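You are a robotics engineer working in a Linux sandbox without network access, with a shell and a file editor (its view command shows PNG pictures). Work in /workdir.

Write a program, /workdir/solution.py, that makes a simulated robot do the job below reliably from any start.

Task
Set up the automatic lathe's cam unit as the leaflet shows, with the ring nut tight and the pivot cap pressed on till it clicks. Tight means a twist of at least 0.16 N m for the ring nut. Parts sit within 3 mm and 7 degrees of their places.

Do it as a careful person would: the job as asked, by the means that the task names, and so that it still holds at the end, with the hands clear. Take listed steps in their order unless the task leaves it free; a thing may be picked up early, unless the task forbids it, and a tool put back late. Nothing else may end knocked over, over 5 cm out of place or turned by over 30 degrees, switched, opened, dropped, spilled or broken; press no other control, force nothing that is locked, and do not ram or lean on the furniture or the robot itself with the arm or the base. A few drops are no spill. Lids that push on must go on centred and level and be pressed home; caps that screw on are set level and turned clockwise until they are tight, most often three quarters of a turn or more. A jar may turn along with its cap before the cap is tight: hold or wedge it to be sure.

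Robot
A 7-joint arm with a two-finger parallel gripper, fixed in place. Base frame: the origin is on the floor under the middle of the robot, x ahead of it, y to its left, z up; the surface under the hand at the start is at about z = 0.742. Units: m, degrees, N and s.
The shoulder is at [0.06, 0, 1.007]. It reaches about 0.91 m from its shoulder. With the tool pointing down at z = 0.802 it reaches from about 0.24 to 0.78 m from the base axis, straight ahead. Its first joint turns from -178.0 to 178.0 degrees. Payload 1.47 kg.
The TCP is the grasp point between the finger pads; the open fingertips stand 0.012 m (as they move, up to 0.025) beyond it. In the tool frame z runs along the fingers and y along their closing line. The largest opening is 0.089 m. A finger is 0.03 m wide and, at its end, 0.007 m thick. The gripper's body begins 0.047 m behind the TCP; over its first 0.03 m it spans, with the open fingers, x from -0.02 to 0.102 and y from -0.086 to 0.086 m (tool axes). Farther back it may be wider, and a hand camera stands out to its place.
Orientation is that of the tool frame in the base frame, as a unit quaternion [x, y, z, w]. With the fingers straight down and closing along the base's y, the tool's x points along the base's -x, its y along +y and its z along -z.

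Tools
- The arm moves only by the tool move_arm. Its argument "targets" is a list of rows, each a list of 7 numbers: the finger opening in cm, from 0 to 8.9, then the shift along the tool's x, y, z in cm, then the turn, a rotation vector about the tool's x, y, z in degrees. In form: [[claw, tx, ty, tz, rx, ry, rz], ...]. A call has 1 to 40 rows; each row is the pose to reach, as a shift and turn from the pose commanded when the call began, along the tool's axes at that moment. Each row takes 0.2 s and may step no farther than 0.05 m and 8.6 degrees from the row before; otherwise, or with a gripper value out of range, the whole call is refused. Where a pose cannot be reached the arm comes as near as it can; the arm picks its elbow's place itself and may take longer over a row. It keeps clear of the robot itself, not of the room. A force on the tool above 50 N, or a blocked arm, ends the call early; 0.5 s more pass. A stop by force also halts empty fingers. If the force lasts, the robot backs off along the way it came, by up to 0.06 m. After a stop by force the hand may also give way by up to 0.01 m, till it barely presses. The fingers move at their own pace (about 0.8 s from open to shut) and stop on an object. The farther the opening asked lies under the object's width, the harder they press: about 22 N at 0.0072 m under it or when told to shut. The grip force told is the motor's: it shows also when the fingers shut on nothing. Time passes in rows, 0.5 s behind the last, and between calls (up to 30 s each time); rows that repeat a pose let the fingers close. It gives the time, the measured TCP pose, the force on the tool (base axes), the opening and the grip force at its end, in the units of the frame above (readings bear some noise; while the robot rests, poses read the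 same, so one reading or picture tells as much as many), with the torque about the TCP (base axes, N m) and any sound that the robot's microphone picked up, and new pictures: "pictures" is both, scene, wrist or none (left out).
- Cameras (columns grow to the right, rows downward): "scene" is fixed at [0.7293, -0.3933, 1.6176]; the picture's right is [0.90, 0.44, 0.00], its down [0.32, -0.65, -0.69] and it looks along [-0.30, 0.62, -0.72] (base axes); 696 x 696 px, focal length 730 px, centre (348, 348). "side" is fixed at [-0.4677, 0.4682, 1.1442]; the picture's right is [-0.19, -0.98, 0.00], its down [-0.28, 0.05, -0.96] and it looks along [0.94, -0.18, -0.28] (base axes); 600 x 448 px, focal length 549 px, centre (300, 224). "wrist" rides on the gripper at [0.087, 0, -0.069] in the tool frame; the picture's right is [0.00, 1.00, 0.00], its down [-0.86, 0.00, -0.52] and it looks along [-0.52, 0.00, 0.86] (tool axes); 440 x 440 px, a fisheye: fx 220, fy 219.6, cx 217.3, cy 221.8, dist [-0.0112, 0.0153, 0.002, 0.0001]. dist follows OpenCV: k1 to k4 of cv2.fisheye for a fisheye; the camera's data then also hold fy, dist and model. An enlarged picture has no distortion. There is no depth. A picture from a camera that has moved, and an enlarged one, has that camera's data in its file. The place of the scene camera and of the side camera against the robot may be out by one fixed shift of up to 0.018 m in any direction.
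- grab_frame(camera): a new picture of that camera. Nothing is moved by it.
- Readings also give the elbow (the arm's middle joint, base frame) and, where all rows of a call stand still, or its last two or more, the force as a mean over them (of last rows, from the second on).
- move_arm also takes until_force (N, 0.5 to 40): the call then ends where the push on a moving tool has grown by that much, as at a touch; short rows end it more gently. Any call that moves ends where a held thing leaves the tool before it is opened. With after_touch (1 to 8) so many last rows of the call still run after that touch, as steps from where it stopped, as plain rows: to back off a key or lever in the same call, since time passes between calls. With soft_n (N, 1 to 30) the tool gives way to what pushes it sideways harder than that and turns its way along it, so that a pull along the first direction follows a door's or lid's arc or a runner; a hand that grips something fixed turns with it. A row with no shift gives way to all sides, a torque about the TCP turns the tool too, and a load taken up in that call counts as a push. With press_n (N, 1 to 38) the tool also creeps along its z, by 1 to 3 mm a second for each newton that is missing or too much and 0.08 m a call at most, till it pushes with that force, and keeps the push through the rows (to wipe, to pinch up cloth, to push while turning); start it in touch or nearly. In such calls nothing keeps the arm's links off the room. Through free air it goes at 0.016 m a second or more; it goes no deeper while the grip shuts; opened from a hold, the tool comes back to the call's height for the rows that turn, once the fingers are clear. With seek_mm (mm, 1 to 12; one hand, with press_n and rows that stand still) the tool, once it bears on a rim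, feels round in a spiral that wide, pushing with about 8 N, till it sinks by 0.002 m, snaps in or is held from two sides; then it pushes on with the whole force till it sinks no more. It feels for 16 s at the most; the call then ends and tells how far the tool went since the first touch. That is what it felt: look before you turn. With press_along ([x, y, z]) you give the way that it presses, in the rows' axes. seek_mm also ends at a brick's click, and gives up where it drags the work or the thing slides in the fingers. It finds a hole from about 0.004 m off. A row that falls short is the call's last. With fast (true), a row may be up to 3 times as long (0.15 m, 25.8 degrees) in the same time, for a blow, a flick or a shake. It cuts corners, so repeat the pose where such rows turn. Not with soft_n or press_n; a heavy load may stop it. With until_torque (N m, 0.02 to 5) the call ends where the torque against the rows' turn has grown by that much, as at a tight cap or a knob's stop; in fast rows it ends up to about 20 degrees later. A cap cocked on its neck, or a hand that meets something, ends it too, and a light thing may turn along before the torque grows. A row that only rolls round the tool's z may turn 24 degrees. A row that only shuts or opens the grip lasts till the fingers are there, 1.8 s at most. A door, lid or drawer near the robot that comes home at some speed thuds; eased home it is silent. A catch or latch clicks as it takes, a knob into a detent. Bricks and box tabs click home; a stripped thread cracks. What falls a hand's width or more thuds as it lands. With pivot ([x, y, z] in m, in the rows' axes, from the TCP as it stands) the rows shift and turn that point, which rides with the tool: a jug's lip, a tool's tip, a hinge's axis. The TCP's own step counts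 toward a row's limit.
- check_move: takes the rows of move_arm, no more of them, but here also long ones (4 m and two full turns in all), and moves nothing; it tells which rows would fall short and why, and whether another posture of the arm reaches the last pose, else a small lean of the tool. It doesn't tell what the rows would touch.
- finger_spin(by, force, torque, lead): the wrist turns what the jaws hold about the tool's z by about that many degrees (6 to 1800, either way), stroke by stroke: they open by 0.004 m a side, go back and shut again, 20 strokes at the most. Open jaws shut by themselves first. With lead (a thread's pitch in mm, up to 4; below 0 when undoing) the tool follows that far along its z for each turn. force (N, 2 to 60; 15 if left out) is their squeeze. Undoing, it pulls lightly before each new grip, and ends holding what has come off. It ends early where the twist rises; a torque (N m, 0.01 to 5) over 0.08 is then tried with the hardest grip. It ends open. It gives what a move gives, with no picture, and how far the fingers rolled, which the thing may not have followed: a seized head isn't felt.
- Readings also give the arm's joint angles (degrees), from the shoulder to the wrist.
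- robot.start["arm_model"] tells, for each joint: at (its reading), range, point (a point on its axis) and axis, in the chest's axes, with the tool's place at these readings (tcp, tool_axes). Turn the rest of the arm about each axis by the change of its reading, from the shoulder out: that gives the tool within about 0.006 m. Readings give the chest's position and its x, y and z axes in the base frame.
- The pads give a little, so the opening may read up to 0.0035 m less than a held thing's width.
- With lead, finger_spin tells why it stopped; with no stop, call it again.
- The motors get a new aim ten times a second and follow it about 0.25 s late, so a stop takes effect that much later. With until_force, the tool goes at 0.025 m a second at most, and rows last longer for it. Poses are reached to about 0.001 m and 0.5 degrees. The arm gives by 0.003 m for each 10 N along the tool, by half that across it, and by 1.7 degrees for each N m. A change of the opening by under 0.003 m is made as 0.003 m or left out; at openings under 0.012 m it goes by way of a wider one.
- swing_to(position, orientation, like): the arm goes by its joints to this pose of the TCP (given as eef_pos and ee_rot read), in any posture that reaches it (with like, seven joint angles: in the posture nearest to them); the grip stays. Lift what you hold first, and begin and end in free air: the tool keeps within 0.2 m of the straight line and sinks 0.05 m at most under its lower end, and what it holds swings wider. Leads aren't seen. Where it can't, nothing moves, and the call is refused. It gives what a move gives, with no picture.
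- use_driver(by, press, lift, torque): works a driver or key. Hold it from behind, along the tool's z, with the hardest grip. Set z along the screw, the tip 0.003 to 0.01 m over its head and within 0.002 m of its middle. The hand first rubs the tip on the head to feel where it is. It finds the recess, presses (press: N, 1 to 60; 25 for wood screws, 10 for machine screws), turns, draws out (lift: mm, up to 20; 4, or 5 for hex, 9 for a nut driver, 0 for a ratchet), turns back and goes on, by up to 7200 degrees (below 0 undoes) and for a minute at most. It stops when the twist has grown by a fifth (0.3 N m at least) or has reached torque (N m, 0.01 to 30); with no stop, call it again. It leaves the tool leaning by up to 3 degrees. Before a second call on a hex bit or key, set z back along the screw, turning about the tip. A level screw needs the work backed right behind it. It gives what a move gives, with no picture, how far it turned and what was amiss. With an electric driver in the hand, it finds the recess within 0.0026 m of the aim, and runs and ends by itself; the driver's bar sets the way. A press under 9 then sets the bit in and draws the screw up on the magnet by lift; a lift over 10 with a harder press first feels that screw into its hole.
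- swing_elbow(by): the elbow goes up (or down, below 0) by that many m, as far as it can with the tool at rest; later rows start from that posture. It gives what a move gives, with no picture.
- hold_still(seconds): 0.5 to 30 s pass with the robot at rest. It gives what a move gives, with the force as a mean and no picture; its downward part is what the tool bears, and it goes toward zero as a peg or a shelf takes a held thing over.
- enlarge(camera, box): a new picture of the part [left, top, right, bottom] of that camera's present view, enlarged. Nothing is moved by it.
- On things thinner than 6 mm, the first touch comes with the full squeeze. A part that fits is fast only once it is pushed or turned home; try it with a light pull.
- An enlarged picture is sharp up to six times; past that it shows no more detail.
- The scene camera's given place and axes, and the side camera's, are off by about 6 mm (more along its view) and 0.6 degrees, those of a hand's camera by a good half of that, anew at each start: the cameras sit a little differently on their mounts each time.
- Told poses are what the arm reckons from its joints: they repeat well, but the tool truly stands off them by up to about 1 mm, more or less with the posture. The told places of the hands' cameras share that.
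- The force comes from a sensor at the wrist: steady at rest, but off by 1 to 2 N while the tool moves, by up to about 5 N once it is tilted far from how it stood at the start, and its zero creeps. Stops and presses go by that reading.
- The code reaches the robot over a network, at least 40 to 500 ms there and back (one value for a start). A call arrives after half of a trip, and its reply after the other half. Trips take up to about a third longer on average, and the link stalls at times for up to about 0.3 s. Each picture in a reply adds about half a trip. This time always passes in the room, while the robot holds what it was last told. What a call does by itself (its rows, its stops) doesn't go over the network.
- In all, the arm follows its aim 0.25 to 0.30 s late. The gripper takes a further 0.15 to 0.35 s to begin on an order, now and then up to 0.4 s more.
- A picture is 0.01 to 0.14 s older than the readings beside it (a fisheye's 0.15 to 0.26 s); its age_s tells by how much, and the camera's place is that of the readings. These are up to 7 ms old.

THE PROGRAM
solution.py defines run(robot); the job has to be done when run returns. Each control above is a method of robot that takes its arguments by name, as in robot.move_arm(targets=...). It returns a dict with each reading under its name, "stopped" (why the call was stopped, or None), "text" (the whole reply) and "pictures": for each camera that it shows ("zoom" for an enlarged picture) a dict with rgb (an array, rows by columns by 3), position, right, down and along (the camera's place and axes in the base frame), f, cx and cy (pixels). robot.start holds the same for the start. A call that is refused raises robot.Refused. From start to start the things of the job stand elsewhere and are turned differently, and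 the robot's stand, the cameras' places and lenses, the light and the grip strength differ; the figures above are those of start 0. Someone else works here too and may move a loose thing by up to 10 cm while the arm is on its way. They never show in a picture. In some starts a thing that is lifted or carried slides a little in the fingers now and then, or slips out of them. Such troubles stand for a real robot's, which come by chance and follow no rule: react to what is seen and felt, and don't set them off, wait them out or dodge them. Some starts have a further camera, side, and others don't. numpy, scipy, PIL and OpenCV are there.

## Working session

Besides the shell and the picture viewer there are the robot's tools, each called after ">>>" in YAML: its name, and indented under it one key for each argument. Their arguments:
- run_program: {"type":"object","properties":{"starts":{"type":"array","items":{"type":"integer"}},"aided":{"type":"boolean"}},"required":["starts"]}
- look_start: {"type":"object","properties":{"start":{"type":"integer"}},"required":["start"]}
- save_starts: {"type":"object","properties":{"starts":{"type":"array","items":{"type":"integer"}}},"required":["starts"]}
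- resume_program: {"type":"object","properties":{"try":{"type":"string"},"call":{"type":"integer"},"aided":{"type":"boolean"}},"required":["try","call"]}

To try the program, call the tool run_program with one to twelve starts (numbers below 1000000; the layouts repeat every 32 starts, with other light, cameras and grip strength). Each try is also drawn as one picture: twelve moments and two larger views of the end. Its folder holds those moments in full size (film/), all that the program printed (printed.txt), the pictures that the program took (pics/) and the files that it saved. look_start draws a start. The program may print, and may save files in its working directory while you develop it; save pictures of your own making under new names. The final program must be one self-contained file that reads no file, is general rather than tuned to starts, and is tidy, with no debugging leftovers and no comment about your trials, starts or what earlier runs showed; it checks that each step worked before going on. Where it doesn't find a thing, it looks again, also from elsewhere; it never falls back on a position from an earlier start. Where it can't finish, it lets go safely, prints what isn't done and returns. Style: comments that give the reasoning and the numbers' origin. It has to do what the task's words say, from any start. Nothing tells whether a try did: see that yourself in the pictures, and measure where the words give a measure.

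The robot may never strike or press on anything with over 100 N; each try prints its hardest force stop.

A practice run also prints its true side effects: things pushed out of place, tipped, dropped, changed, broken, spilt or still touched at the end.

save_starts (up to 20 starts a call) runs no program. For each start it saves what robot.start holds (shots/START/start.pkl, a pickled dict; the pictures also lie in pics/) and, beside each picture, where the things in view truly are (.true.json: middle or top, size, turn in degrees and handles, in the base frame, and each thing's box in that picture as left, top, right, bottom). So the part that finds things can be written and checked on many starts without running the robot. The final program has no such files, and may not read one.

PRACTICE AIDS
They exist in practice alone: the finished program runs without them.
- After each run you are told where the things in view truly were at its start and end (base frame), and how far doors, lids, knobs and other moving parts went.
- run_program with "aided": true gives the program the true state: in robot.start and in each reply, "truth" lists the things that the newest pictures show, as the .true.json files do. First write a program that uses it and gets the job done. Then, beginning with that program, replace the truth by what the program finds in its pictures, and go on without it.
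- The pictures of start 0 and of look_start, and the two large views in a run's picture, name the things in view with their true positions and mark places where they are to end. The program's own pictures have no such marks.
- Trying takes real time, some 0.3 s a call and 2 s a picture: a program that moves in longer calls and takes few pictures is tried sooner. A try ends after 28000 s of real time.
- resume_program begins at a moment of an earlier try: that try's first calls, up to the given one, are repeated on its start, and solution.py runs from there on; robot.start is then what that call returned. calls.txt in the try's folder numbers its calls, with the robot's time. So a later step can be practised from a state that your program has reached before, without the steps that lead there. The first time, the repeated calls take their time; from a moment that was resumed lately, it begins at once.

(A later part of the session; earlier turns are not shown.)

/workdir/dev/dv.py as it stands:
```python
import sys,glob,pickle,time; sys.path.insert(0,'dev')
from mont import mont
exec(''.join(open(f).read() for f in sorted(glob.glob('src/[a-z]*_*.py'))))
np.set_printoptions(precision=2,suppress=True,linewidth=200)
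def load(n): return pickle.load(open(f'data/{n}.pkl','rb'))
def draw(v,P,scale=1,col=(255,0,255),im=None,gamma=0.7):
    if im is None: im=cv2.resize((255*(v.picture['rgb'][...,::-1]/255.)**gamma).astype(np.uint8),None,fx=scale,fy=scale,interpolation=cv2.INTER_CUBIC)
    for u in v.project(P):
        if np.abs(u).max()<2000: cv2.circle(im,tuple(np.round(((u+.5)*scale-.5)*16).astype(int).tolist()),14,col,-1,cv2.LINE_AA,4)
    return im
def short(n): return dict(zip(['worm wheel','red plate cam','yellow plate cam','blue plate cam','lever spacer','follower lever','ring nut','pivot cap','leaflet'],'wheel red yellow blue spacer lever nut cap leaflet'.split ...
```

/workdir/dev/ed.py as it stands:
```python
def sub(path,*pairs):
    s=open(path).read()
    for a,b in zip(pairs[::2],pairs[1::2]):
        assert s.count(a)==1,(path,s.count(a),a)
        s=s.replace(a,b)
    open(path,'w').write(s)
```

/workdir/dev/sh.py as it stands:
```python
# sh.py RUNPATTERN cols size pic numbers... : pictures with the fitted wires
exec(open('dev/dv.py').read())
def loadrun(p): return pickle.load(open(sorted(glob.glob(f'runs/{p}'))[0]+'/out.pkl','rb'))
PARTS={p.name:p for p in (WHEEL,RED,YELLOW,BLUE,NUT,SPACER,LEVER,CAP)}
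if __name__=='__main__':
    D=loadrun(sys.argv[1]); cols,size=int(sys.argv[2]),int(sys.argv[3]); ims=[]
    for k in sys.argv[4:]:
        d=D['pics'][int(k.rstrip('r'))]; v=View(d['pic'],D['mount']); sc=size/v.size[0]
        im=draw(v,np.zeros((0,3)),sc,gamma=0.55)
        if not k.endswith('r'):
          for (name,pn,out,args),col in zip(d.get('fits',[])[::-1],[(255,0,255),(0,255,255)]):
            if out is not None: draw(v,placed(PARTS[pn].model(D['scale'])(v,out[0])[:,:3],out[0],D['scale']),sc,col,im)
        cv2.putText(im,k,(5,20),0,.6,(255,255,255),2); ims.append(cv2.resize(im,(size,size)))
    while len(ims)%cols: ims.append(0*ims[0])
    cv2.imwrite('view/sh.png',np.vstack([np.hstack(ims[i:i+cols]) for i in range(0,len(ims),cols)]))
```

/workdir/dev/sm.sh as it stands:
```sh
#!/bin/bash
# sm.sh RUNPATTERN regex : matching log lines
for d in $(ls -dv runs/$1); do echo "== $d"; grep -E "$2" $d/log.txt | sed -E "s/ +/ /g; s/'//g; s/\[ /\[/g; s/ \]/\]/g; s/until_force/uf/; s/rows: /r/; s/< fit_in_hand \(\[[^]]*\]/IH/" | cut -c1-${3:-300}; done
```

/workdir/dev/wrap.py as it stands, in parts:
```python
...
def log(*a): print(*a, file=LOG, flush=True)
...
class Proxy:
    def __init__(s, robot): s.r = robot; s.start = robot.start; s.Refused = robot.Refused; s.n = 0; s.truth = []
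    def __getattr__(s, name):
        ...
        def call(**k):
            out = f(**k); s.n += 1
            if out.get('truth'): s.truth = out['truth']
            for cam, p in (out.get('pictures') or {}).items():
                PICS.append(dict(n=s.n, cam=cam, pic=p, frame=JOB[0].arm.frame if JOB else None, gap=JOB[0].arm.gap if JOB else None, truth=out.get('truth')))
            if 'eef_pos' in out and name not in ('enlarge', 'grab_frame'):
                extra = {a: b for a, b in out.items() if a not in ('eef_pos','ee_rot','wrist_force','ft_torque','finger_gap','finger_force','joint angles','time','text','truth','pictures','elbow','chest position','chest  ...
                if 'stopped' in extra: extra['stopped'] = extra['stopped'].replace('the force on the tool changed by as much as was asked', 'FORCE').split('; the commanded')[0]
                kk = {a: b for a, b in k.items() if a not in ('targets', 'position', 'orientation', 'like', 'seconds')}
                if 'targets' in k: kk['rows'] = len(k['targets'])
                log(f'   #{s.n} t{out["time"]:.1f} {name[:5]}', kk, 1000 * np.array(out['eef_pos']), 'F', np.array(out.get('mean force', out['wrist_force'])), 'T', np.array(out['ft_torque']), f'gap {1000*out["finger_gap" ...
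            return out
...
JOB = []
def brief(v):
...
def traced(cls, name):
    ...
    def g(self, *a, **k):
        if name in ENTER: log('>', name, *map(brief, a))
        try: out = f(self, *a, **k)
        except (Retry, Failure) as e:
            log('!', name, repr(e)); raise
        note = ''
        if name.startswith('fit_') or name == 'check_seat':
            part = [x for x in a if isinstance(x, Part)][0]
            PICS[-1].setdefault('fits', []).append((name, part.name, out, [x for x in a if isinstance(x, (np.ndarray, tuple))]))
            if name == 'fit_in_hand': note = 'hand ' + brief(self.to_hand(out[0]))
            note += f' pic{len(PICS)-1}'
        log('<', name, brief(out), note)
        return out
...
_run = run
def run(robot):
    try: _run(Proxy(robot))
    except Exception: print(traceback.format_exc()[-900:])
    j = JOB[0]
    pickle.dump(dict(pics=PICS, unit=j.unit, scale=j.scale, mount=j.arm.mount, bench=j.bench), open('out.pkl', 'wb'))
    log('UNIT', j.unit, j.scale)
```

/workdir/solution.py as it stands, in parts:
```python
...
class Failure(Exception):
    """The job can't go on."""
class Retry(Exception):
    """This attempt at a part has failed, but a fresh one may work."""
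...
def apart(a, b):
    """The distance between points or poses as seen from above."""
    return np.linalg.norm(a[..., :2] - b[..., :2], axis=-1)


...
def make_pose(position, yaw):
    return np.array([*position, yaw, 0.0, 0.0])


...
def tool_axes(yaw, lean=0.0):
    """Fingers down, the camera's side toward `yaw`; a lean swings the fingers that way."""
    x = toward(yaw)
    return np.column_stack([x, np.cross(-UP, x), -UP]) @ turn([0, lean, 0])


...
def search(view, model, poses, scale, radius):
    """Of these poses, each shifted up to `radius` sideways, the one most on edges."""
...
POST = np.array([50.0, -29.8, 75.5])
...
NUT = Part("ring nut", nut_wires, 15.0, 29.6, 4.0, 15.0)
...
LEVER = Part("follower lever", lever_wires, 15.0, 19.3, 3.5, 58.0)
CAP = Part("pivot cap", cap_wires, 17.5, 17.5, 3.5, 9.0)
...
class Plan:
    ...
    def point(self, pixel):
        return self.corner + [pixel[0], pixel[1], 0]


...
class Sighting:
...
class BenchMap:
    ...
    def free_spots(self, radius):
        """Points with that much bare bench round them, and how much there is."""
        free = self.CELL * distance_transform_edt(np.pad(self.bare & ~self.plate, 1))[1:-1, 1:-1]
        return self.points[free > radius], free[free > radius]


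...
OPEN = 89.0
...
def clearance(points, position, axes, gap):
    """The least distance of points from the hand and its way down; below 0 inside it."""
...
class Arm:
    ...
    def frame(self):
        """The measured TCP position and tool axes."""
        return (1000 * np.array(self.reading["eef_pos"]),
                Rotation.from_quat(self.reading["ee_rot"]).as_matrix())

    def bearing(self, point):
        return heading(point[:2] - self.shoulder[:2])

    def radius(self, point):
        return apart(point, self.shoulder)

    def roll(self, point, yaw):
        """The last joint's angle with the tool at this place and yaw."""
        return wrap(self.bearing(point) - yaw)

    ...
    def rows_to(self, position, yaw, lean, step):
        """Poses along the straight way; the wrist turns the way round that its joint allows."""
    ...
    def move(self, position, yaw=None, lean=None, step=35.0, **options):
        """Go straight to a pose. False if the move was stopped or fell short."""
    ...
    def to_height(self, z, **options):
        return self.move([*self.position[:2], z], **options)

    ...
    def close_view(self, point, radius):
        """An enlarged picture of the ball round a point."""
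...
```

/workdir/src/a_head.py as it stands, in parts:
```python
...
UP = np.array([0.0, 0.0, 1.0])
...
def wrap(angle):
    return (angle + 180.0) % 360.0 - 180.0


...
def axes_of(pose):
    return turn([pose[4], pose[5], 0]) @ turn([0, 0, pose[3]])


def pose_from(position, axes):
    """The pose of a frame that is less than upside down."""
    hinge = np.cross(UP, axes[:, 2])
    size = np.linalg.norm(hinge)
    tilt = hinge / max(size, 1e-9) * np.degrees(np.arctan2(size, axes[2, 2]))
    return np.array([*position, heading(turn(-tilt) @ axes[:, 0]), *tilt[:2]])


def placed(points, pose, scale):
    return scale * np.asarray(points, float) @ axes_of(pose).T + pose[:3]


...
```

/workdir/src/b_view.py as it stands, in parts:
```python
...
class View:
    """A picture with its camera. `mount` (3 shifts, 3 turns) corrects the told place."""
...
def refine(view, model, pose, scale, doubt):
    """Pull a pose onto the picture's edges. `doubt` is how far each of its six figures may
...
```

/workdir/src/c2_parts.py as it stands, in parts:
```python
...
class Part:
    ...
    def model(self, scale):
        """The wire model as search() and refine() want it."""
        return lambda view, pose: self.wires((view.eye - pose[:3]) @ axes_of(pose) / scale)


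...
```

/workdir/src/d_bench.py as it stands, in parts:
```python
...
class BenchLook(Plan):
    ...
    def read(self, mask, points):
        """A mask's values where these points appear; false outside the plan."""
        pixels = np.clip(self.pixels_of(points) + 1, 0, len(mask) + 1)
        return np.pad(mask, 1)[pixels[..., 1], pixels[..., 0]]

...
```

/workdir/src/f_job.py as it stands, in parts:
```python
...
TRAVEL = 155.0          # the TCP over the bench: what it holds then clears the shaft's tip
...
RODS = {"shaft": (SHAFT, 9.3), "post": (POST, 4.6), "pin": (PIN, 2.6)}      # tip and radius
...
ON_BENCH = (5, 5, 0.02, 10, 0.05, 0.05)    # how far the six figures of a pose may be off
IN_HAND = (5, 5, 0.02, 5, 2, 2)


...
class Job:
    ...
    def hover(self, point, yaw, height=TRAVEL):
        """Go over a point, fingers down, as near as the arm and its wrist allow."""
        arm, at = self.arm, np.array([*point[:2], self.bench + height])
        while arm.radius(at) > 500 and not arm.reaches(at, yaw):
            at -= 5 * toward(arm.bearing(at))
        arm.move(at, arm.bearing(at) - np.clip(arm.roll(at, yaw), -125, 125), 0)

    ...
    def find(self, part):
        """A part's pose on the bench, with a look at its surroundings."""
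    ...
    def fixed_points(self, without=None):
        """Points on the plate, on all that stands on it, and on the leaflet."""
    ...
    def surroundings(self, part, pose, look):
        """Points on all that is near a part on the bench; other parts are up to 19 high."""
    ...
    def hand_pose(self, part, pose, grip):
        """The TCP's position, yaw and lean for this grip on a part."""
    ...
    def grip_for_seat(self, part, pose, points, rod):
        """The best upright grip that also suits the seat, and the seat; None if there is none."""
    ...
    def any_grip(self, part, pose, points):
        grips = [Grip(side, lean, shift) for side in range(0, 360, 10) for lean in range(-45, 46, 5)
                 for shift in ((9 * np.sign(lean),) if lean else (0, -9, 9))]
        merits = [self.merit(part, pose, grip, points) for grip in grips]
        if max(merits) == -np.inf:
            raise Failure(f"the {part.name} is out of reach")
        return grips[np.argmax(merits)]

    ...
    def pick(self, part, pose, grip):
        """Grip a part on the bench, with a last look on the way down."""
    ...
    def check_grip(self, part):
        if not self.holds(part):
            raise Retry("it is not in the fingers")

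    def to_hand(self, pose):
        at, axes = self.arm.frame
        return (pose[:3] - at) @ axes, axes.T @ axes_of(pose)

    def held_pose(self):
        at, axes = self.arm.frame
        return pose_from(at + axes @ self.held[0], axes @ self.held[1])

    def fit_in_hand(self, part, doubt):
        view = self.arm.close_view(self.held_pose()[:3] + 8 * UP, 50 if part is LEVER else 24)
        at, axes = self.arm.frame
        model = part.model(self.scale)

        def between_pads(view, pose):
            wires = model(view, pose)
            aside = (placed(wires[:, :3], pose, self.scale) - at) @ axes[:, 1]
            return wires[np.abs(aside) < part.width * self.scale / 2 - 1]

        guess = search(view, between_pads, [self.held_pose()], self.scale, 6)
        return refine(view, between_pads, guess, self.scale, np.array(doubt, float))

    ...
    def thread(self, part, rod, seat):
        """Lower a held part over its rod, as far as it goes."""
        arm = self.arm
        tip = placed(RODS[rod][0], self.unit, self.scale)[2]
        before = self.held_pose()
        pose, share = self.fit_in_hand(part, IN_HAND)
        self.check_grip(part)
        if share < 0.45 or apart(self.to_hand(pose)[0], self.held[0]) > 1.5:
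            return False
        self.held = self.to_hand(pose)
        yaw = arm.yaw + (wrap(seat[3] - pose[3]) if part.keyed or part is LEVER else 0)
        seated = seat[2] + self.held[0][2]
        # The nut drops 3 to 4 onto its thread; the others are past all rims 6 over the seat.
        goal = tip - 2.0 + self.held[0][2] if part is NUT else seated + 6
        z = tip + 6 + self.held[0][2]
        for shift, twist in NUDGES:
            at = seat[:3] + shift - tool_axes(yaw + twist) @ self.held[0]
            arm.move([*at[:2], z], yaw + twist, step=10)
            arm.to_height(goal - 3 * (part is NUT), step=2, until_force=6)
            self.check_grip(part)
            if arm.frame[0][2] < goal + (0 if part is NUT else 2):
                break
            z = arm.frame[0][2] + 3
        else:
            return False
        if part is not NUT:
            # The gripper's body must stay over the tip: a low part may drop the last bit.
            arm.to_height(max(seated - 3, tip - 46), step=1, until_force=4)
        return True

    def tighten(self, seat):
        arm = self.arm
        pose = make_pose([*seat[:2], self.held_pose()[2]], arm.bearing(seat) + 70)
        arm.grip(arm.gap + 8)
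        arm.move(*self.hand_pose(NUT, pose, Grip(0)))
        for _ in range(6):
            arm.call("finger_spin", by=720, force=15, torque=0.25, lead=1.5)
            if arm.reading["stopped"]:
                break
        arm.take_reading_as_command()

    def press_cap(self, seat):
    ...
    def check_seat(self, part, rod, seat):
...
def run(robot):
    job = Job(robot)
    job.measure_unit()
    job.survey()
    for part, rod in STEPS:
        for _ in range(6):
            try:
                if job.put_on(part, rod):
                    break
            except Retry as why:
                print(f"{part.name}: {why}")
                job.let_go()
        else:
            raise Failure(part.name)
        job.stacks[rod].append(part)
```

>>> run_program:
  starts: [0,1,2,3,6,7]
  aided: true

```text
start 0: the program ran to its end; ended at 844 s after 400 calls; force stops 0; side effects: none; picture: runs/014_start0/film.png
truly, at the start (base frame, m): worm wheel middle [0.551, 0.414, 0.75], turned 55.0 degrees; red plate cam middle [0.262, 0.526, 0.749], turned 115.0 degrees; yellow plate cam middle [0.368, 0.655, 0.749], turned -22.0 degrees; blue plate cam middle [0.331, 0.276, 0.749], turned 8.0 degrees; lever spacer middle [0.259, 0.257, 0.75], turned -43.0 degrees; follower lever middle [0.411, 0.207, 0.749], turned 77.0 degrees; follower lever middle [0.593, 0.123, 0.749], turned 12.0 degrees; follower lever middle [0.784, 0.131, 0.749], turned -10.0 degrees; ring nut middle [0.644, 0.189, 0.749], turned -42.0 degrees; pivot cap middle [0.49, 0.193, 0.75], turned 155.0 degrees
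truly, at the end (base frame, m): worm wheel middle [0.539, 0.298, 0.769], turned -40.0 degrees; red plate cam middle [0.536, 0.306, 0.784], turned -42.0 degrees; yellow plate cam middle [0.543, 0.302, 0.799], turned -41.0 degrees; blue plate cam middle [0.539, 0.3, 0.814], turned -41.0 degrees; lever spacer middle [0.557, 0.243, 0.769], turned -161.0 degrees; follower lever middle [0.551, 0.247, 0.784], turned -41.0 degrees; follower lever middle [0.551, 0.247, 0.799], turned -41.0 degrees; follower lever middle [0.551, 0.247, 0.814], turned -41.0 degrees; ring nut middle [0.539, 0.298, 0.83], turned 114.0 degrees; pivot cap middle [0.557, 0.242, 0.831], turned -171.0 degrees; leaflet middle [0.703, 0.507, 0.873], turned -34.0 degrees

start 1: the program ran to its end; ended at 895 s after 447 calls; force stops 0; side effects: none; picture: runs/014_start1/film.png
truly, at the start (base frame, m): worm wheel middle [0.297, 0.602, 0.746], turned -32.0 degrees; red plate cam middle [0.197, 0.718, 0.745], turned 94.0 degrees; yellow plate cam middle [0.206, 0.515, 0.745], turned 52.0 degrees; blue plate cam middle [0.251, 0.365, 0.745], turned 94.0 degrees; lever spacer middle [0.516, 0.293, 0.746], turned -83.0 degrees; follower lever middle [0.674, 0.32, 0.745], turned -171.0 degrees; follower lever middle [0.384, 0.332, 0.745], turned 153.0 degrees; follower lever middle [0.601, 0.449, 0.745], turned -39.0 degrees; ring nut middle [0.462, 0.166, 0.745], turned 17.0 degrees; pivot cap middle [0.649, 0.204, 0.746], turned -99.0 degrees; leaflet middle [0.741, 0.56, 0.874], turned -35.0 degrees
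truly, at the end (base frame, m): worm wheel middle [0.459, 0.463, 0.765], turned -47.0 degrees; red plate cam middle [0.457, 0.471, 0.782], turned -47.0 degrees; yellow plate cam middle [0.464, 0.467, 0.797], turned -46.0 degrees; blue plate cam middle [0.46, 0.464, 0.813], turned -46.0 degrees; lever spacer middle [0.473, 0.404, 0.765], turned 130.0 degrees; follower lever middle [0.467, 0.409, 0.797], turned -46.0 degrees; follower lever middle [0.467, 0.409, 0.782], turned -46.0 degrees; follower lever middle [0.468, 0.409, 0.813], turned -46.0 degrees; ring nut middle [0.459, 0.463, 0.829], turned 76.0 degrees; pivot cap middle [0.473, 0.403, 0.83], turned -81.0 degrees; leaflet middle [0.741, 0.56, 0.874], turned -35.0 degrees
follower lever: it is not in the fingers

start 2: the program ran to its end; ended at 720 s after 372 calls; force stops 0; side effects: none; picture: runs/014_start2/film.png
truly, at the start (base frame, m): worm wheel middle [0.287, 0.522, 0.749], turned 34.0 degrees; red plate cam middle [0.395, 0.315, 0.749], turned 93.0 degrees; yellow plate cam middle [0.315, 0.623, 0.749], turned -26.0 degrees; blue plate cam middle [0.161, 0.631, 0.749], turned -167.0 degrees; lever spacer middle [0.442, 0.235, 0.749], turned 55.0 degrees; follower lever middle [0.509, 0.278, 0.749], turned -17.0 degrees; follower lever middle [0.78, 0.26, 0.749], turned 25.0 degrees; follower lever middle [0.703, 0.36, 0.749], turned 159.0 degrees; ring nut middle [0.373, 0.509, 0.749], turned -124.0 degrees; pivot cap middle [0.613, 0.212, 0.75], turned -124.0 degrees
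truly, at the end (base frame, m): worm wheel middle [0.458, 0.486, 0.769], turned -40.0 degrees; red plate cam middle [0.455, 0.494, 0.785], turned -39.0 degrees; yellow plate cam middle [0.463, 0.49, 0.8], turned -40.0 degrees; blue plate cam middle [0.459, 0.488, 0.815], turned -40.0 degrees; lever spacer middle [0.479, 0.429, 0.769], turned -36.0 degrees; follower lever middle [0.473, 0.434, 0.785], turned -39.0 degrees; follower lever middle [0.473, 0.435, 0.815], turned -39.0 degrees; follower lever middle [0.473, 0.435, 0.8], turned -39.0 degrees; ring nut middle [0.458, 0.486, 0.831], turned 145.0 degrees; pivot cap middle [0.479, 0.43, 0.833], turned -91.0 degrees; leaflet middle [0.544, 0.666, 0.869], turned -28.0 degrees

start 3: the program ran to its end; ended at 383 s after 261 calls; force stops 0; side effects: cu blue on the floor; picture: runs/014_start3/film.png
truly, at the start (base frame, m): worm wheel middle [0.594, 0.528, 0.757], turned -145.0 degrees; red plate cam middle [0.405, 0.617, 0.756], turned -124.0 degrees; yellow plate cam middle [0.195, 0.696, 0.756], turned -107.0 degrees; blue plate cam middle [0.21, 0.478, 0.756], turned -26.0 degrees; lever spacer middle [0.659, 0.293, 0.757], turned 54.0 degrees; follower lever middle [0.723, 0.427, 0.756], turned -39.0 degrees; follower lever middle [0.508, 0.315, 0.756], turned -84.0 degrees; follower lever middle [0.655, 0.366, 0.756], turned -118.0 degrees; ring nut middle [0.612, 0.444, 0.756], turned -12.0 degrees; pivot cap middle [0.382, 0.383, 0.757], turned -136.0 degrees
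truly, at the end (base frame, m): worm wheel middle [0.462, 0.533, 0.776], turned -43.0 degrees; red plate cam middle [0.459, 0.542, 0.793], turned -43.0 degrees; yellow plate cam middle [0.467, 0.538, 0.808], turned -44.0 degrees; blue plate cam middle [-0.85, 0.482, 0.016], turned -14.0 degrees; lever spacer middle [0.659, 0.293, 0.757], turned 54.0 degrees; follower lever middle [0.723, 0.427, 0.756], turned -39.0 degrees; follower lever middle [0.508, 0.315, 0.756], turned -84.0 degrees; follower lever middle [0.655, 0.366, 0.756], turned -118.0 degrees; ring nut middle [0.612, 0.444, 0.756], turned -12.0 degrees; pivot cap middle [0.382, 0.383, 0.757], turned -136.0 degrees; leaflet middle [0.717, 0.632, 0.873], turned -44.0 degrees
red cam: it is not in the fingers
yellow cam: it is not in the fingers
blue cam: it is not in the fingers
Traceback (most recent call last):
  File "solution.py", line 1284, in run
    try: _run(Proxy(robot))
         ~~~~^^^^^^^^^^^^^^
  File "solution.py", line 1213, in run
    if job.put_on(part, rod):
       ~~~~~~~~~~^^^^^^^^^^^
  File "solution.py", line 1260, in g
    try: out = f(self, *a, **k)
               ~^^^^^^^^^^^^^^^
  File "solution.py", line 1101, in put_on
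    pose, look = self.find(part)
                 ~~~~~~~~~^^^^^^
  File "solution.py", line 944, in find
    raise Failure(f"the {part.name} is nowhere to be seen")
<run_path>.Failure: the blue cam is nowhere to be seen

start 6: the program ran to its end; ended at 849 s after 428 calls; force stops 0; side effects: none; picture: runs/014_start6/film.png
truly, at the start (base frame, m): worm wheel middle [0.777, 0.086, 0.74], turned 23.0 degrees; red plate cam middle [0.704, 0.344, 0.74], turned 30.0 degrees; yellow plate cam middle [0.608, 0.45, 0.74], turned -179.0 degrees; blue plate cam middle [0.571, 0.274, 0.74], turned 127.0 degrees; lever spacer middle [0.474, 0.036, 0.74], turned 140.0 degrees; follower lever middle [0.603, -0.11, 0.74], turned -66.0 degrees; follower lever middle [0.522, -0.221, 0.74], turned 148.0 degrees; follower lever middle [0.742, -0.211, 0.74], turned 25.0 degrees; ring nut middle [0.533, 0.093, 0.74], turned 91.0 degrees; pivot cap middle [0.652, -0.195, 0.741], turned 133.0 degrees
truly, at the end (base frame, m): worm wheel middle [0.703, 0.111, 0.759], turned -90.0 degrees; red plate cam middle [0.707, 0.118, 0.775], turned -90.0 degrees; yellow plate cam middle [0.709, 0.111, 0.79], turned -90.0 degrees; blue plate cam middle [0.704, 0.112, 0.805], turned -90.0 degrees; lever spacer middle [0.673, 0.061, 0.759], turned 21.0 degrees; follower lever middle [0.672, 0.069, 0.79], turned -90.0 degrees; follower lever middle [0.673, 0.068, 0.805], turned -90.0 degrees; follower lever middle [0.673, 0.068, 0.775], turned -90.0 degrees; ring nut middle [0.702, 0.111, 0.82], turned -161.0 degrees; pivot cap middle [0.672, 0.061, 0.822], turned 164.0 degrees; leaflet middle [1.001, 0.062, 0.858], turned -98.0 degrees

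start 7: the program ran to its end; ended at 697 s after 374 calls; force stops 0; side effects: none; picture: runs/014_start7/film.png
truly, at the start (base frame, m): worm wheel middle [0.371, 0.375, 0.742], turned 33.0 degrees; red plate cam middle [0.342, 0.591, 0.741], turned -139.0 degrees; yellow plate cam middle [0.313, 0.445, 0.741], turned -133.0 degrees; blue plate cam middle [0.52, 0.574, 0.741], turned 43.0 degrees; lever spacer middle [0.263, 0.399, 0.742], turned 101.0 degrees; follower lever middle [0.452, 0.3, 0.741], turned 163.0 degrees; follower lever middle [0.581, 0.277, 0.741], turned 60.0 degrees; follower lever middle [0.575, 0.373, 0.741], turned -132.0 degrees; ring nut middle [0.227, 0.587, 0.741], turned -135.0 degrees; pivot cap middle [0.755, 0.218, 0.743], turned -66.0 degrees
truly, at the end (base frame, m): worm wheel middle [0.457, 0.516, 0.762], turned -39.0 degrees; red plate cam middle [0.455, 0.524, 0.778], turned -40.0 degrees; yellow plate cam middle [0.462, 0.521, 0.794], turned -40.0 degrees; blue plate cam middle [0.458, 0.518, 0.81], turned -39.0 degrees; lever spacer middle [0.478, 0.459, 0.762], turned -18.0 degrees; follower lever middle [0.472, 0.463, 0.778], turned -40.0 degrees; follower lever middle [0.472, 0.464, 0.81], turned -40.0 degrees; follower lever middle [0.472, 0.464, 0.794], turned -39.0 degrees; ring nut middle [0.458, 0.516, 0.826], turned -164.0 degrees; pivot cap middle [0.478, 0.459, 0.827], turned -37.0 degrees; leaflet middle [0.577, 0.767, 0.863], turned -30.0 degrees
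```

```bash
cd /workdir && for s in 1 3; do echo == $s; grep -v '     err' runs/014_start$s/log.txt | grep -B5 '^! put_on' | sed -E "s/ +/ /g; s/'//g; s/ T \[[^]]*\]//" | cut -c1-330; done; dev/sm.sh '014_start3' 'fit_on_b|> pick|> lay|> put|heard|^! put' 130
```

```text
== 1
 #321 t695.2 move_ {rows: 2} [612.2 448.7 769.9] F [ 0.08 0.64 -0.45] gap 20.0/28 q3,7 -8,-5 
< pick None 
> lay_down follower lever G(80,5,9)
 #322 t696.9 move_ {rows: 7} [612.3 448.4 841.5] F [ 0.2 0.5 -0.7] gap 12.4/0 q3,7 -8,-4 {stopped: stopped in row 5: the held thing left the tool}
! lay_down Retry(it is not in the fingers)
! put_on Retry(it is not in the fingers)
== 3
 #96 t143.5 move_ {rows: 2} [393.5 611.6 779.2] F [ 0.07 -0.04 0.03] gap 32.0/25 q3,7 -9,22 
< pick None 
 #97 t144.6 hold_ {} [393.5 611.6 779.2] F [ 0.07 -0.01 0.04] gap 32.0/25 q3,7 -9,22 
< fit_in_hand ([ 396.87 614.25 747.53 -124.2 0.09 -0.1 ] 1.00) hand ([ 4.32 -0.11 31.67] R[-159.83 -0.13 -0.21]) pic23
 #99 t146.2 move_ {rows: 7} [393.5 611.7 848.1] F [0.2 0.3 0.2] gap 23.7/0 q3,7 -9,23 {stopped: stopped in row 4: the held thing left the tool}
! put_on Retry(it is not in the fingers)
--
 #142 t209.8 move_ {rows: 2} [189.5 705.3 780.5] F [ 0. -0.41 -0.17] gap 32.0/25 q3,7 3,-3 
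< pick None 
> lay_down yellow cam G(190,5,9)
 #143 t211.4 move_ {rows: 7} [189.3 705.3 855.3] F [ 0.1 -0.3 -0.4] gap 23.0/0 q3,7 4,-3 {stopped: stopped in row 5: the held thing left the tool}
! lay_down Retry(it is not in the fingers)
! put_on Retry(it is not in the fingers)
--
 #215 t318.7 move_ {rows: 2} [209.6 476.4 779.3] F [-0.26 -0.07 0.2 ] gap 32.0/25 q3,7 8,2 
< pick None 
 #216 t319.8 hold_ {} [209.6 476.4 779.3] F [-0.16 -0.06 0.21] gap 32.0/25 q3,7 8,2 
< fit_in_hand ([209.44 476.65 747.53 -25.83 0.11 -0.02] 0.96) hand ([ 0.28 -0.33 31.77] R[-99.98 0.19 -0.25]) pic48
 #218 t322.4 move_ {rows: 7} [209.2 476. 903.1] F [ 0.3 -0.2 0.2] gap 23.0/0 q3,7 10,0 {stopped: stopped in row 7: the held thing left the tool, heard: thud}
! put_on Retry(it is not in the fingers)
--
 #257 t379.1 hold_ {} [460. 467.1 962.5] F [-0.06 -0.13 -0.25] gap 89.0/0 q3,7 1,93 
< look look[pivot cap [383. 383.], follower lever [507. 320.], ring nut [613. 445.]] 
 #259 t381.6 move_ {rows: 7} [624.1 312.4 962. ] F [ 0. -0.6 0. ] gap 89.0/0 q3,7 -3,71 
 #260 t382.7 hold_ {} [624.3 312.6 962.5] F [-0.05 -0.46 0.15] gap 89.0/0 q3,7 -3,71 
< look look[lever spacer [658. 295.], follower lever [655. 367.], follower lever [724. 428.], ring nut [610. 448.]] 
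! put_on Failure(the blue cam is nowhere to be seen)
== runs/014_start3
> put_on worm wheel shaft
< fit_on_bench ([594.06 528.69 747.59 214.46 0.01 -0.01] 0.84) pic12
> pick worm wheel [594.06 528.69 747.59 214.46 0.01 -0.01] G(190,15,9)
< fit_on_bench ([594.03 528.54 747.59 574.55 0.01 0.] 0.93) pic13
> lay_down worm wheel G(190,15,9)
> put_on worm wheel shaft
< fit_on_bench ([574.19 362.3 747.59 565. -0. 0.01] 0.83) pic15
> pick worm wheel [574.19 362.3 747.59 565. -0. 0.01] G(140,0,0)
< fit_on_bench ([574.24 362.14 747.59 925.13 0. 0.01] 0.80) pic16
> put_on red cam shaft
< fit_on_bench ([396.69 614.16 747.58 235.72 0.06 -0.02] 0.97) pic21
> pick red cam [396.69 614.16 747.58 235.72 0.06 -0.02] G(160,0,-4)
< fit_on_bench ([396.76 614.12 747.56 595.74 0.11 -0.07] 1.00) pic22
! put_on Retry(it is not in the fingers)
> put_on red cam shaft
< fit_on_bench ([397.84 615.06 747.58 234.71 0.04 -0.02] 0.97) pic25
> pick red cam [397.84 615.06 747.58 234.71 0.04 -0.02] G(140,0,-8)
< fit_on_bench ([398.27 614.84 747.57 594.73 0.05 -0.05] 1.00) pic26
> put_on yellow cam shaft
< fit_on_bench ([188.64 698.96 747.58 253.44 0.03 -0.] 1.00) pic31
> pick yellow cam [188.64 698.96 747.58 253.44 0.03 -0.] G(190,5,9)
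< fit_on_bench ([188.52 698.82 747.59 613.49 0.01 0.02] 0.99) pic32
> lay_down yellow cam G(190,5,9)
! put_on Retry(it is not in the fingers)
> put_on yellow cam shaft
< fit_on_bench ([184.9 699.04 747.58 256.45 0.06 -0.] 1.00) pic37
> pick yellow cam [184.9 699.04 747.58 256.45 0.06 -0.] G(180,5,9)
< fit_on_bench ([185. 699.14 747.57 616.54 0.08 0.01] 1.00) pic38
> lay_down yellow cam G(180,5,9)
> put_on yellow cam shaft
< fit_on_bench ([130.43 626.23 747.57 259.86 0.08 -0.01] 1.00) pic40
> pick yellow cam [130.43 626.23 747.57 259.86 0.08 -0.01] G(140,0,0)
< fit_on_bench ([130.66 626.1 747.57 619.95 0.08 -0.01] 1.00) pic41
> put_on blue cam shaft
< fit_on_bench ([209.09 476.67 747.57 334.1 0.08 -0.02] 0.98) pic46
> pick blue cam [209.09 476.67 747.57 334.1 0.08 -0.02] G(100,0,0)
< fit_on_bench ([209.3 476.49 747.56 694.15 0.15 -0.03] 0.97) pic47
 #218 t322.4 move_ {r7} [209.2 476. 903.1] F [0.3 -0.2 0.2] T [0.04 0.05 0.] gap 23.0/0 q3,7 10,0 {stopped: stopped in row 7: the 
! put_on Retry(it is not in the fingers)
 #219 t323.7 move_ {r2} [209.1 475.9 902.9] F [0.36 -0.24 0.27] T [0.05 0.06 0.] gap 30.4/0 q3,7 10,0 {heard: thud, thud}
> put_on blue cam shaft
! put_on Failure(the blue cam is nowhere to be seen)
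```

```bash
cd /workdir && cat > dev/ih.py <<'E'
import re,sys,glob,numpy as np
np.set_printoptions(precision=1,suppress=True,linewidth=200)
num=lambda s:np.array([float(x) for x in re.findall(r'-?\d+\.?\d*',s)])
lim=float(sys.argv[2]) if len(sys.argv)>2 else .8
for d in sorted(glob.glob('runs/'+sys.argv[1])):
    ref=None; out=[]; blocks={}
    for l in open(d+'/log.txt'):
        if l.startswith('> put_on'): name=l.split()[2]+l.split()[3][:2]; ref=None; inth=False
        if l.startswith('> thread'): inth=True
        if l.startswith('< thread'): inth=False
        if "'until_force': 6" in l and 'FORCE' in l: blocks[name]=blocks.get(name,0)+1
        if l.startswith('< fit_in_hand'):
            v=num(l); sh,h,pic=v[6],v[7:13],int(v[13])
            if ref is None: ref=h
            else:
                e=h-ref
                if name[:3] in('rin','lev','piv'): e[3]=0
                if np.abs(e[:3]).max()>lim or np.abs(e[3:]).max()>2*lim or sh<.6: out.append(f'{name} {e} {sh} pic{pic}')
    print(d[5:],blocks,*out,sep='\n   ' if out else ' ')
E
python3 dev/ih.py '014*'
```

```text
014_start0 {}
014_start1
   {'followerle': 3}
   redca [ 2.2 -0.1  0.  -3.3  0.1 -5.7] 0.77 pic24
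   blueca [ 2.3 -0.   0.  -2.  -1.  -2.3] 0.74 pic41
   followerle [-1.2 -0.1  0.  -0.8  0.3  1.7] 0.63 pic74
   pivotca [-0.9  0.1  0.   0.   0.  -0. ] 0.98 pic89
014_start2 {}
014_start3 {}
014_start6 {}
014_start7
   {}
   followerle [   0.     0.5    0.  -359.5    0.1    0.3] 0.74 pic60
```

```bash
cd /workdir && cat > dev/sl.py <<'E'
exec(open('dev/sh.py').read().split("if __name__")[0])
def inhand(d,D,part,guess,doubt):
    v=View(d['pic'],D['mount']); s=D['scale']; at,axes=d['frame']; model=part.model(s)
    def m(view,pose):
        w=model(view,pose); return w[np.abs((placed(w[:,:3],pose,s)-at)@axes[:,1])<part.width*s/2-1]
    p=guess
    for _ in range(2): p,sh=refine(v,m,p,s,np.array(doubt,float))
    return p,sh
def rel(d,p):
    at,axes=d['frame']; return np.r_[(p[:3]-at)@axes, pose_from(np.zeros(3),np.diag([1,-1,-1])@axes.T@axes_of(p))[3:]]
def tr(d,p):
    t=min(d['truth'],key=lambda t:np.linalg.norm(1000*np.array(t['centre'])-p[:3]-8*UP)); at,axes=d['frame']
    return np.r_[(1000*np.array(t['centre'])-at)@axes,t['tilt']]
if __name__=='__main__':
  for r in sorted(glob.glob('runs/'+sys.argv[1])):
    D=loadrun(r[5:]); ref=None
    for k,d in enumerate(D['pics']):
        for name,pn,out,args in d.get('fits',[]):
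            if name!='fit_in_hand': continue
            p,sh=inhand(d,D,PARTS[pn],out[0],(3,3,3,5,5,5))
            if out[0][2]<D['bench']+5: ref=rel(d,out[0]); tref=tr(d,p)
            else:
                e=rel(d,p)-ref; e[3]=wrap(e[3]); print(r[5:],k,pn,'fixed',(rel(d,out[0])-ref)[[0,5]],'free',e,round(sh,2),'truth',(tr(d,p)-tref).round(1))
E
python3 dev/sl.py 014_start1;  python3 dev/sh.py '014_start1' 4 380 23 24 73 74
```

```text
014_start1 15 worm wheel fixed [-0.37  0.21] free [-0.25 -0.21 -0.1   0.24  0.06  0.11] 0.74 truth [-0.3 -0.4  0.3  0. ]
014_start1 24 red cam fixed [ 2.16 -5.72] free [-2.21 -0.44  3.86 -1.41  0.05 -3.54] 1.0 truth [-2.7  0.3  4.5  4. ]
014_start1 29 red cam fixed [ 0.12 -0.3 ] free [-0.34  0.13  0.39 -0.   -0.02  0.04] 1.0 truth [-0.  -0.4  0.7  0. ]
014_start1 35 yellow cam fixed [ 0.07 -0.22] free [-0.44 -0.13  0.43  0.01  0.12  0.15] 1.0 truth [ 0.2  0.3 -0.1  0. ]
014_start1 41 blue cam fixed [ 2.3  -2.26] free [-2.63 -0.69  4.36 -1.31  0.04  0.55] 0.99 truth [-1.8  0.4  4.7  1. ]
014_start1 46 blue cam fixed [ 0.24 -0.27] free [-0.3   0.09  0.45 -0.09  0.01  0.13] 1.0 truth [-0.3 -0.6  0.5  0. ]
014_start1 52 ring nut fixed [-0.42  0.85] free [-1.6   0.08  1.15  3.24  0.09  0.97] 0.98 truth [0.  0.5 0.8 0. ]
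014_start1 59 lever spacer fixed [0.16 1.44] free [ 1.28 -0.07 -0.94  0.42  0.56  0.97] 0.85 truth [-0.4 -0.5  0.2  0. ]
014_start1 65 follower lever fixed [0.2  0.07] free [ 0.48  0.01 -0.34  0.05  0.41 -0.11] 0.73 truth [-0.1 -0.2  0.4  0. ]
014_start1 74 follower lever fixed [-1.18  1.69] free [-0.16 -0.05  0.38 -0.9   0.39  3.27] 0.77 truth [0.1 0.4 0.8 3. ]
014_start1 83 follower lever fixed [ 0.08 -0.03] free [-0.09  0.13  0.19 -0.22  0.05  0.07] 0.76 truth [-0.1 -0.4  0.1  0. ]
014_start1 89 pivot cap fixed [-0.88 -0.03] free [-1.08  0.11  0.21 -7.71  0.03 -0.16] 0.98 truth [-0.5 -0.6 -0.6  0. ]
```

View /workdir/view/sh.png

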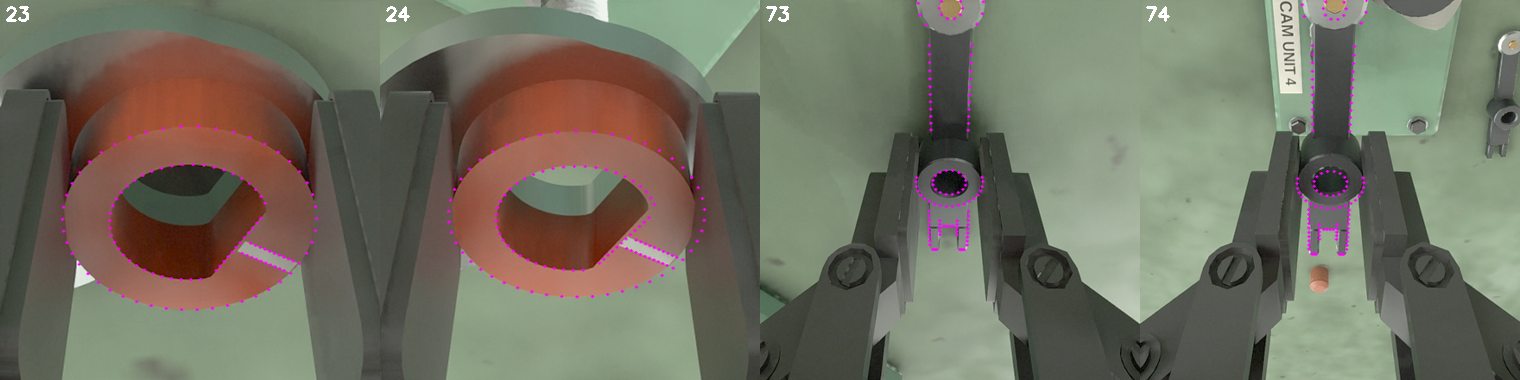

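```bash
cd /workdir && python3 - <<'E'
import sys; sys.path.insert(0,'dev')
from ed import sub
s=open('src/f_job.py').read()
a=s.index('    def fit_in_hand'); b=s.index('        yaw = arm.yaw + (wrap(seat[3]')
s=s[:a]+'''    def fit_in_hand(self, part, *doubts):
        """The held part's pose and share of seen edges under each of these doubts."""
        view = self.arm.close_view(self.held_pose()[:3] + 5 * UP, 66 if part is LEVER else 26)
        at, axes = self.arm.frame
        model, expected = part.model(self.scale), self.held_pose()

        def between_pads(view, pose):
            wires = model(view, pose)
            aside = (placed(wires[:, :3], pose, self.scale) - at) @ axes[:, 1]
            return wires[np.abs(aside) < part.width * self.scale / 2 - 1]

        fits = []
        for doubt in doubts:
            guesses = [expected + [0, 0, dz, 0, 0, 0] for dz in (0, -2, 2, -4, -6)
                       if abs(dz) <= 2 * doubt[2]]
            guess = search(view, between_pads, guesses, self.scale, 6)
            fits.append(refine(view, between_pads, guess, self.scale, np.array(doubt, float)))
        return fits

    def carry(self, part, point, yaw):
        """Take the held part over a point, no higher than the way calls for: a part that
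        slips out then doesn't fall far."""
        arm, fixed = self.arm, self.fixed_points()
        hang = arm.frame[0] - self.held_pose()[:3]

        def clear(at, yaw, lean):
            under = fixed[apart(fixed, at) < part.span * self.scale + apart(hang, 0 * hang) + 8]
            return (np.all(under[:, 2] < at[2] - hang[2] - 10)
                    and clearance(fixed, at, tool_axes(yaw, lean), arm.gap) > 10)

        # Loose parts are up to 19 high.
        way = arm.rows_to(np.array([*point[:2], arm.position[2]]), yaw, arm.lean, 15)
        z = self.bench + 28 + hang[2]
        while z < self.bench + TRAVEL and not all(clear(np.array([*at[:2], z]), *turns)
                                                  for at, *turns in way):
            z = min(z + 8, self.bench + TRAVEL)
        z = max(z, arm.position[2])
        done = arm.to_height(z, step=20) and arm.move([*point[:2], z], yaw, step=25)
        self.check_grip(part)
        if not done:
            raise Retry("the way is blocked")

    def let_go(self):
        self.held = None
        self.arm.grip(self.arm.gap + 8)
        self.arm.to_height(max(self.bench + TRAVEL, self.arm.position[2]), step=15)

    def carry_to_open_spot(self, part):
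        """Take the held part over bare bench near the unit, well away from the edge."""
        arm = self.arm
        spots, free = self.map.free_spots(part.span * self.scale + 10)
        if not len(spots):
            raise Failure("there is no free place on the bench")
        detour = apart(spots, arm.position) + 2 * apart(spots, placed(POST, self.unit, self.scale))
        awkward = np.maximum(np.abs(arm.radius(spots) - 530) - 130, 0)
        spot = spots[np.argmax(np.minimum(free, part.span + 30) - detour / 15 - awkward)]
        yaw = arm.bearing(spot) - arm.roll(arm.position, arm.yaw)
        self.carry(part, spot - tool_axes(yaw, arm.lean) @ self.held[0], yaw)

    def lay_down(self, part):
        self.carry_to_open_spot(part)
        arm, pose = self.arm, self.held_pose()
        z = arm.position[2] - pose[2] + self.bench
        arm.to_height(z + 26, step=20)
        if arm.to_height(z + 6, step=3, until_force=4):
            arm.to_height(z - 4, step=1, until_force=4)
        self.let_go()
        self.map.sightings.append(Sighting(part, make_pose([*pose[:2], self.bench], pose[3])))

    def put_on(self, part, rod):
        pose, look = self.find(part)
        points = self.surroundings(part, pose, look)
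        plan = self.grip_for_seat(part, pose, points, rod)
        if plan is None:
            self.pick(part, pose, self.any_grip(part, pose, points))
            self.lay_down(part)
            return False
        grip, seat = plan
        self.pick(part, pose, grip)
        self.held = self.to_hand(self.fit_in_hand(part, ON_BENCH)[0][0])
        self.carry_to_open_spot(part)
        self.carry(part, *self.hand_pose(part, seat, grip)[:2])
        if not self.thread(part, rod, seat):
            self.lay_down(part)
            return False
        if part is NUT:
            self.tighten(seat)
        if part is CAP:
            self.press_cap(seat)
        self.let_go()
        self.check_seat(part, rod, seat)
        return True

    def thread(self, part, rod, seat):
        """Lower a held part over its rod, as far as it goes."""
        arm = self.arm
        tip = placed(RODS[rod][0], self.unit, self.scale)[2]
        (slid, share), (pose, _) = self.fit_in_hand(part, SLID, IN_HAND)
        self.check_grip(part)
        slide = slid - self.held_pose()
        if share < 0.45 or np.linalg.norm(slide[:3]) > 3 or np.linalg.norm(slide[4:]) > 2.5:
            return False
        pose = slid if part.keyed else pose
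        self.held = self.to_hand(pose)
'''+s[b:]
open('src/f_job.py','w').write(s)
sub('src/f_job.py','IN_HAND = (5, 5, 0.02, 5, 2, 2)','IN_HAND = (5, 5, 0.02, 5, 2, 2)\nSLID = (3, 3, 3, 5, 5, 5)',
'''                job.let_go()
        else:''','''                job.let_go()
                job.arm.opening = OPEN
                job.hover(job.arm.position, job.arm.yaw, 215)
                job.look()
        else:''','for _ in range(6):\n            try','for _ in range(12):\n            try')
sub('dev/wrap.py','''            PICS[-1].setdefault('fits', []).append((name, part.name, out, [x for x in a if isinstance(x, (np.ndarray, tuple))]))
            if name == 'fit_in_hand': note = 'hand ' + brief(self.to_hand(out[0]))
''','''            PICS[-1].setdefault('fits', []).append((name, part.name, out[0] if name == 'fit_in_hand' else out, [x for x in a if isinstance(x, (np.ndarray, tuple))]))
            if name == 'fit_in_hand':
                log('<', name, brief(out[0]), 'hand', *(brief(self.to_hand(o[0])) for o in out[:1]), f'pic{len(PICS)-1}'); return out
''','''            if out.get('truth'): s.truth = out['truth']
''','''            if out.get('truth'):
                s.truth = out['truth']
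                if s.lost:
                    j = JOB[0]; nm, at = s.lost; s.lost = None
                    c = [t for t in s.truth if t['name'].replace('plate ', '') == nm]
                    t = min(c, key=lambda t: apart(1000 * np.array(t['centre']), at), default=None)
                    log('LANDED', nm, 'from', ((at - j.unit[:3]) @ axes_of(j.unit) + 15 * UP).round(), *(('moved', round(apart(1000 * np.array(t['centre']), at)), 'z', round(1000 * t['centre'][2] - j.bench), 'tilt', t['tilt']) if t else ('unseen',)))
''','s.truth = []','s.truth = []; s.lost = None','''            log('!', name, repr(e)); raise
''','''            if name == 'put_on' and 'fingers' in str(e) and self.held: self.robot.lost = a[0].name, self.held_pose()[:3]
            log('!', name, repr(e)); raise
''',"print(traceback.format_exc()[-900:])","print(traceback.format_exc()[-400:])\n    except BaseException: raise","    try: _run(Proxy(robot))\n","    try: _run(Proxy(robot))\n    except Failure as e: print('FAILURE', e)\n")
E
cat src/*.py dev/wrap.py > solution.py; python3 -c "import solution"
```

```text
(no output)
```

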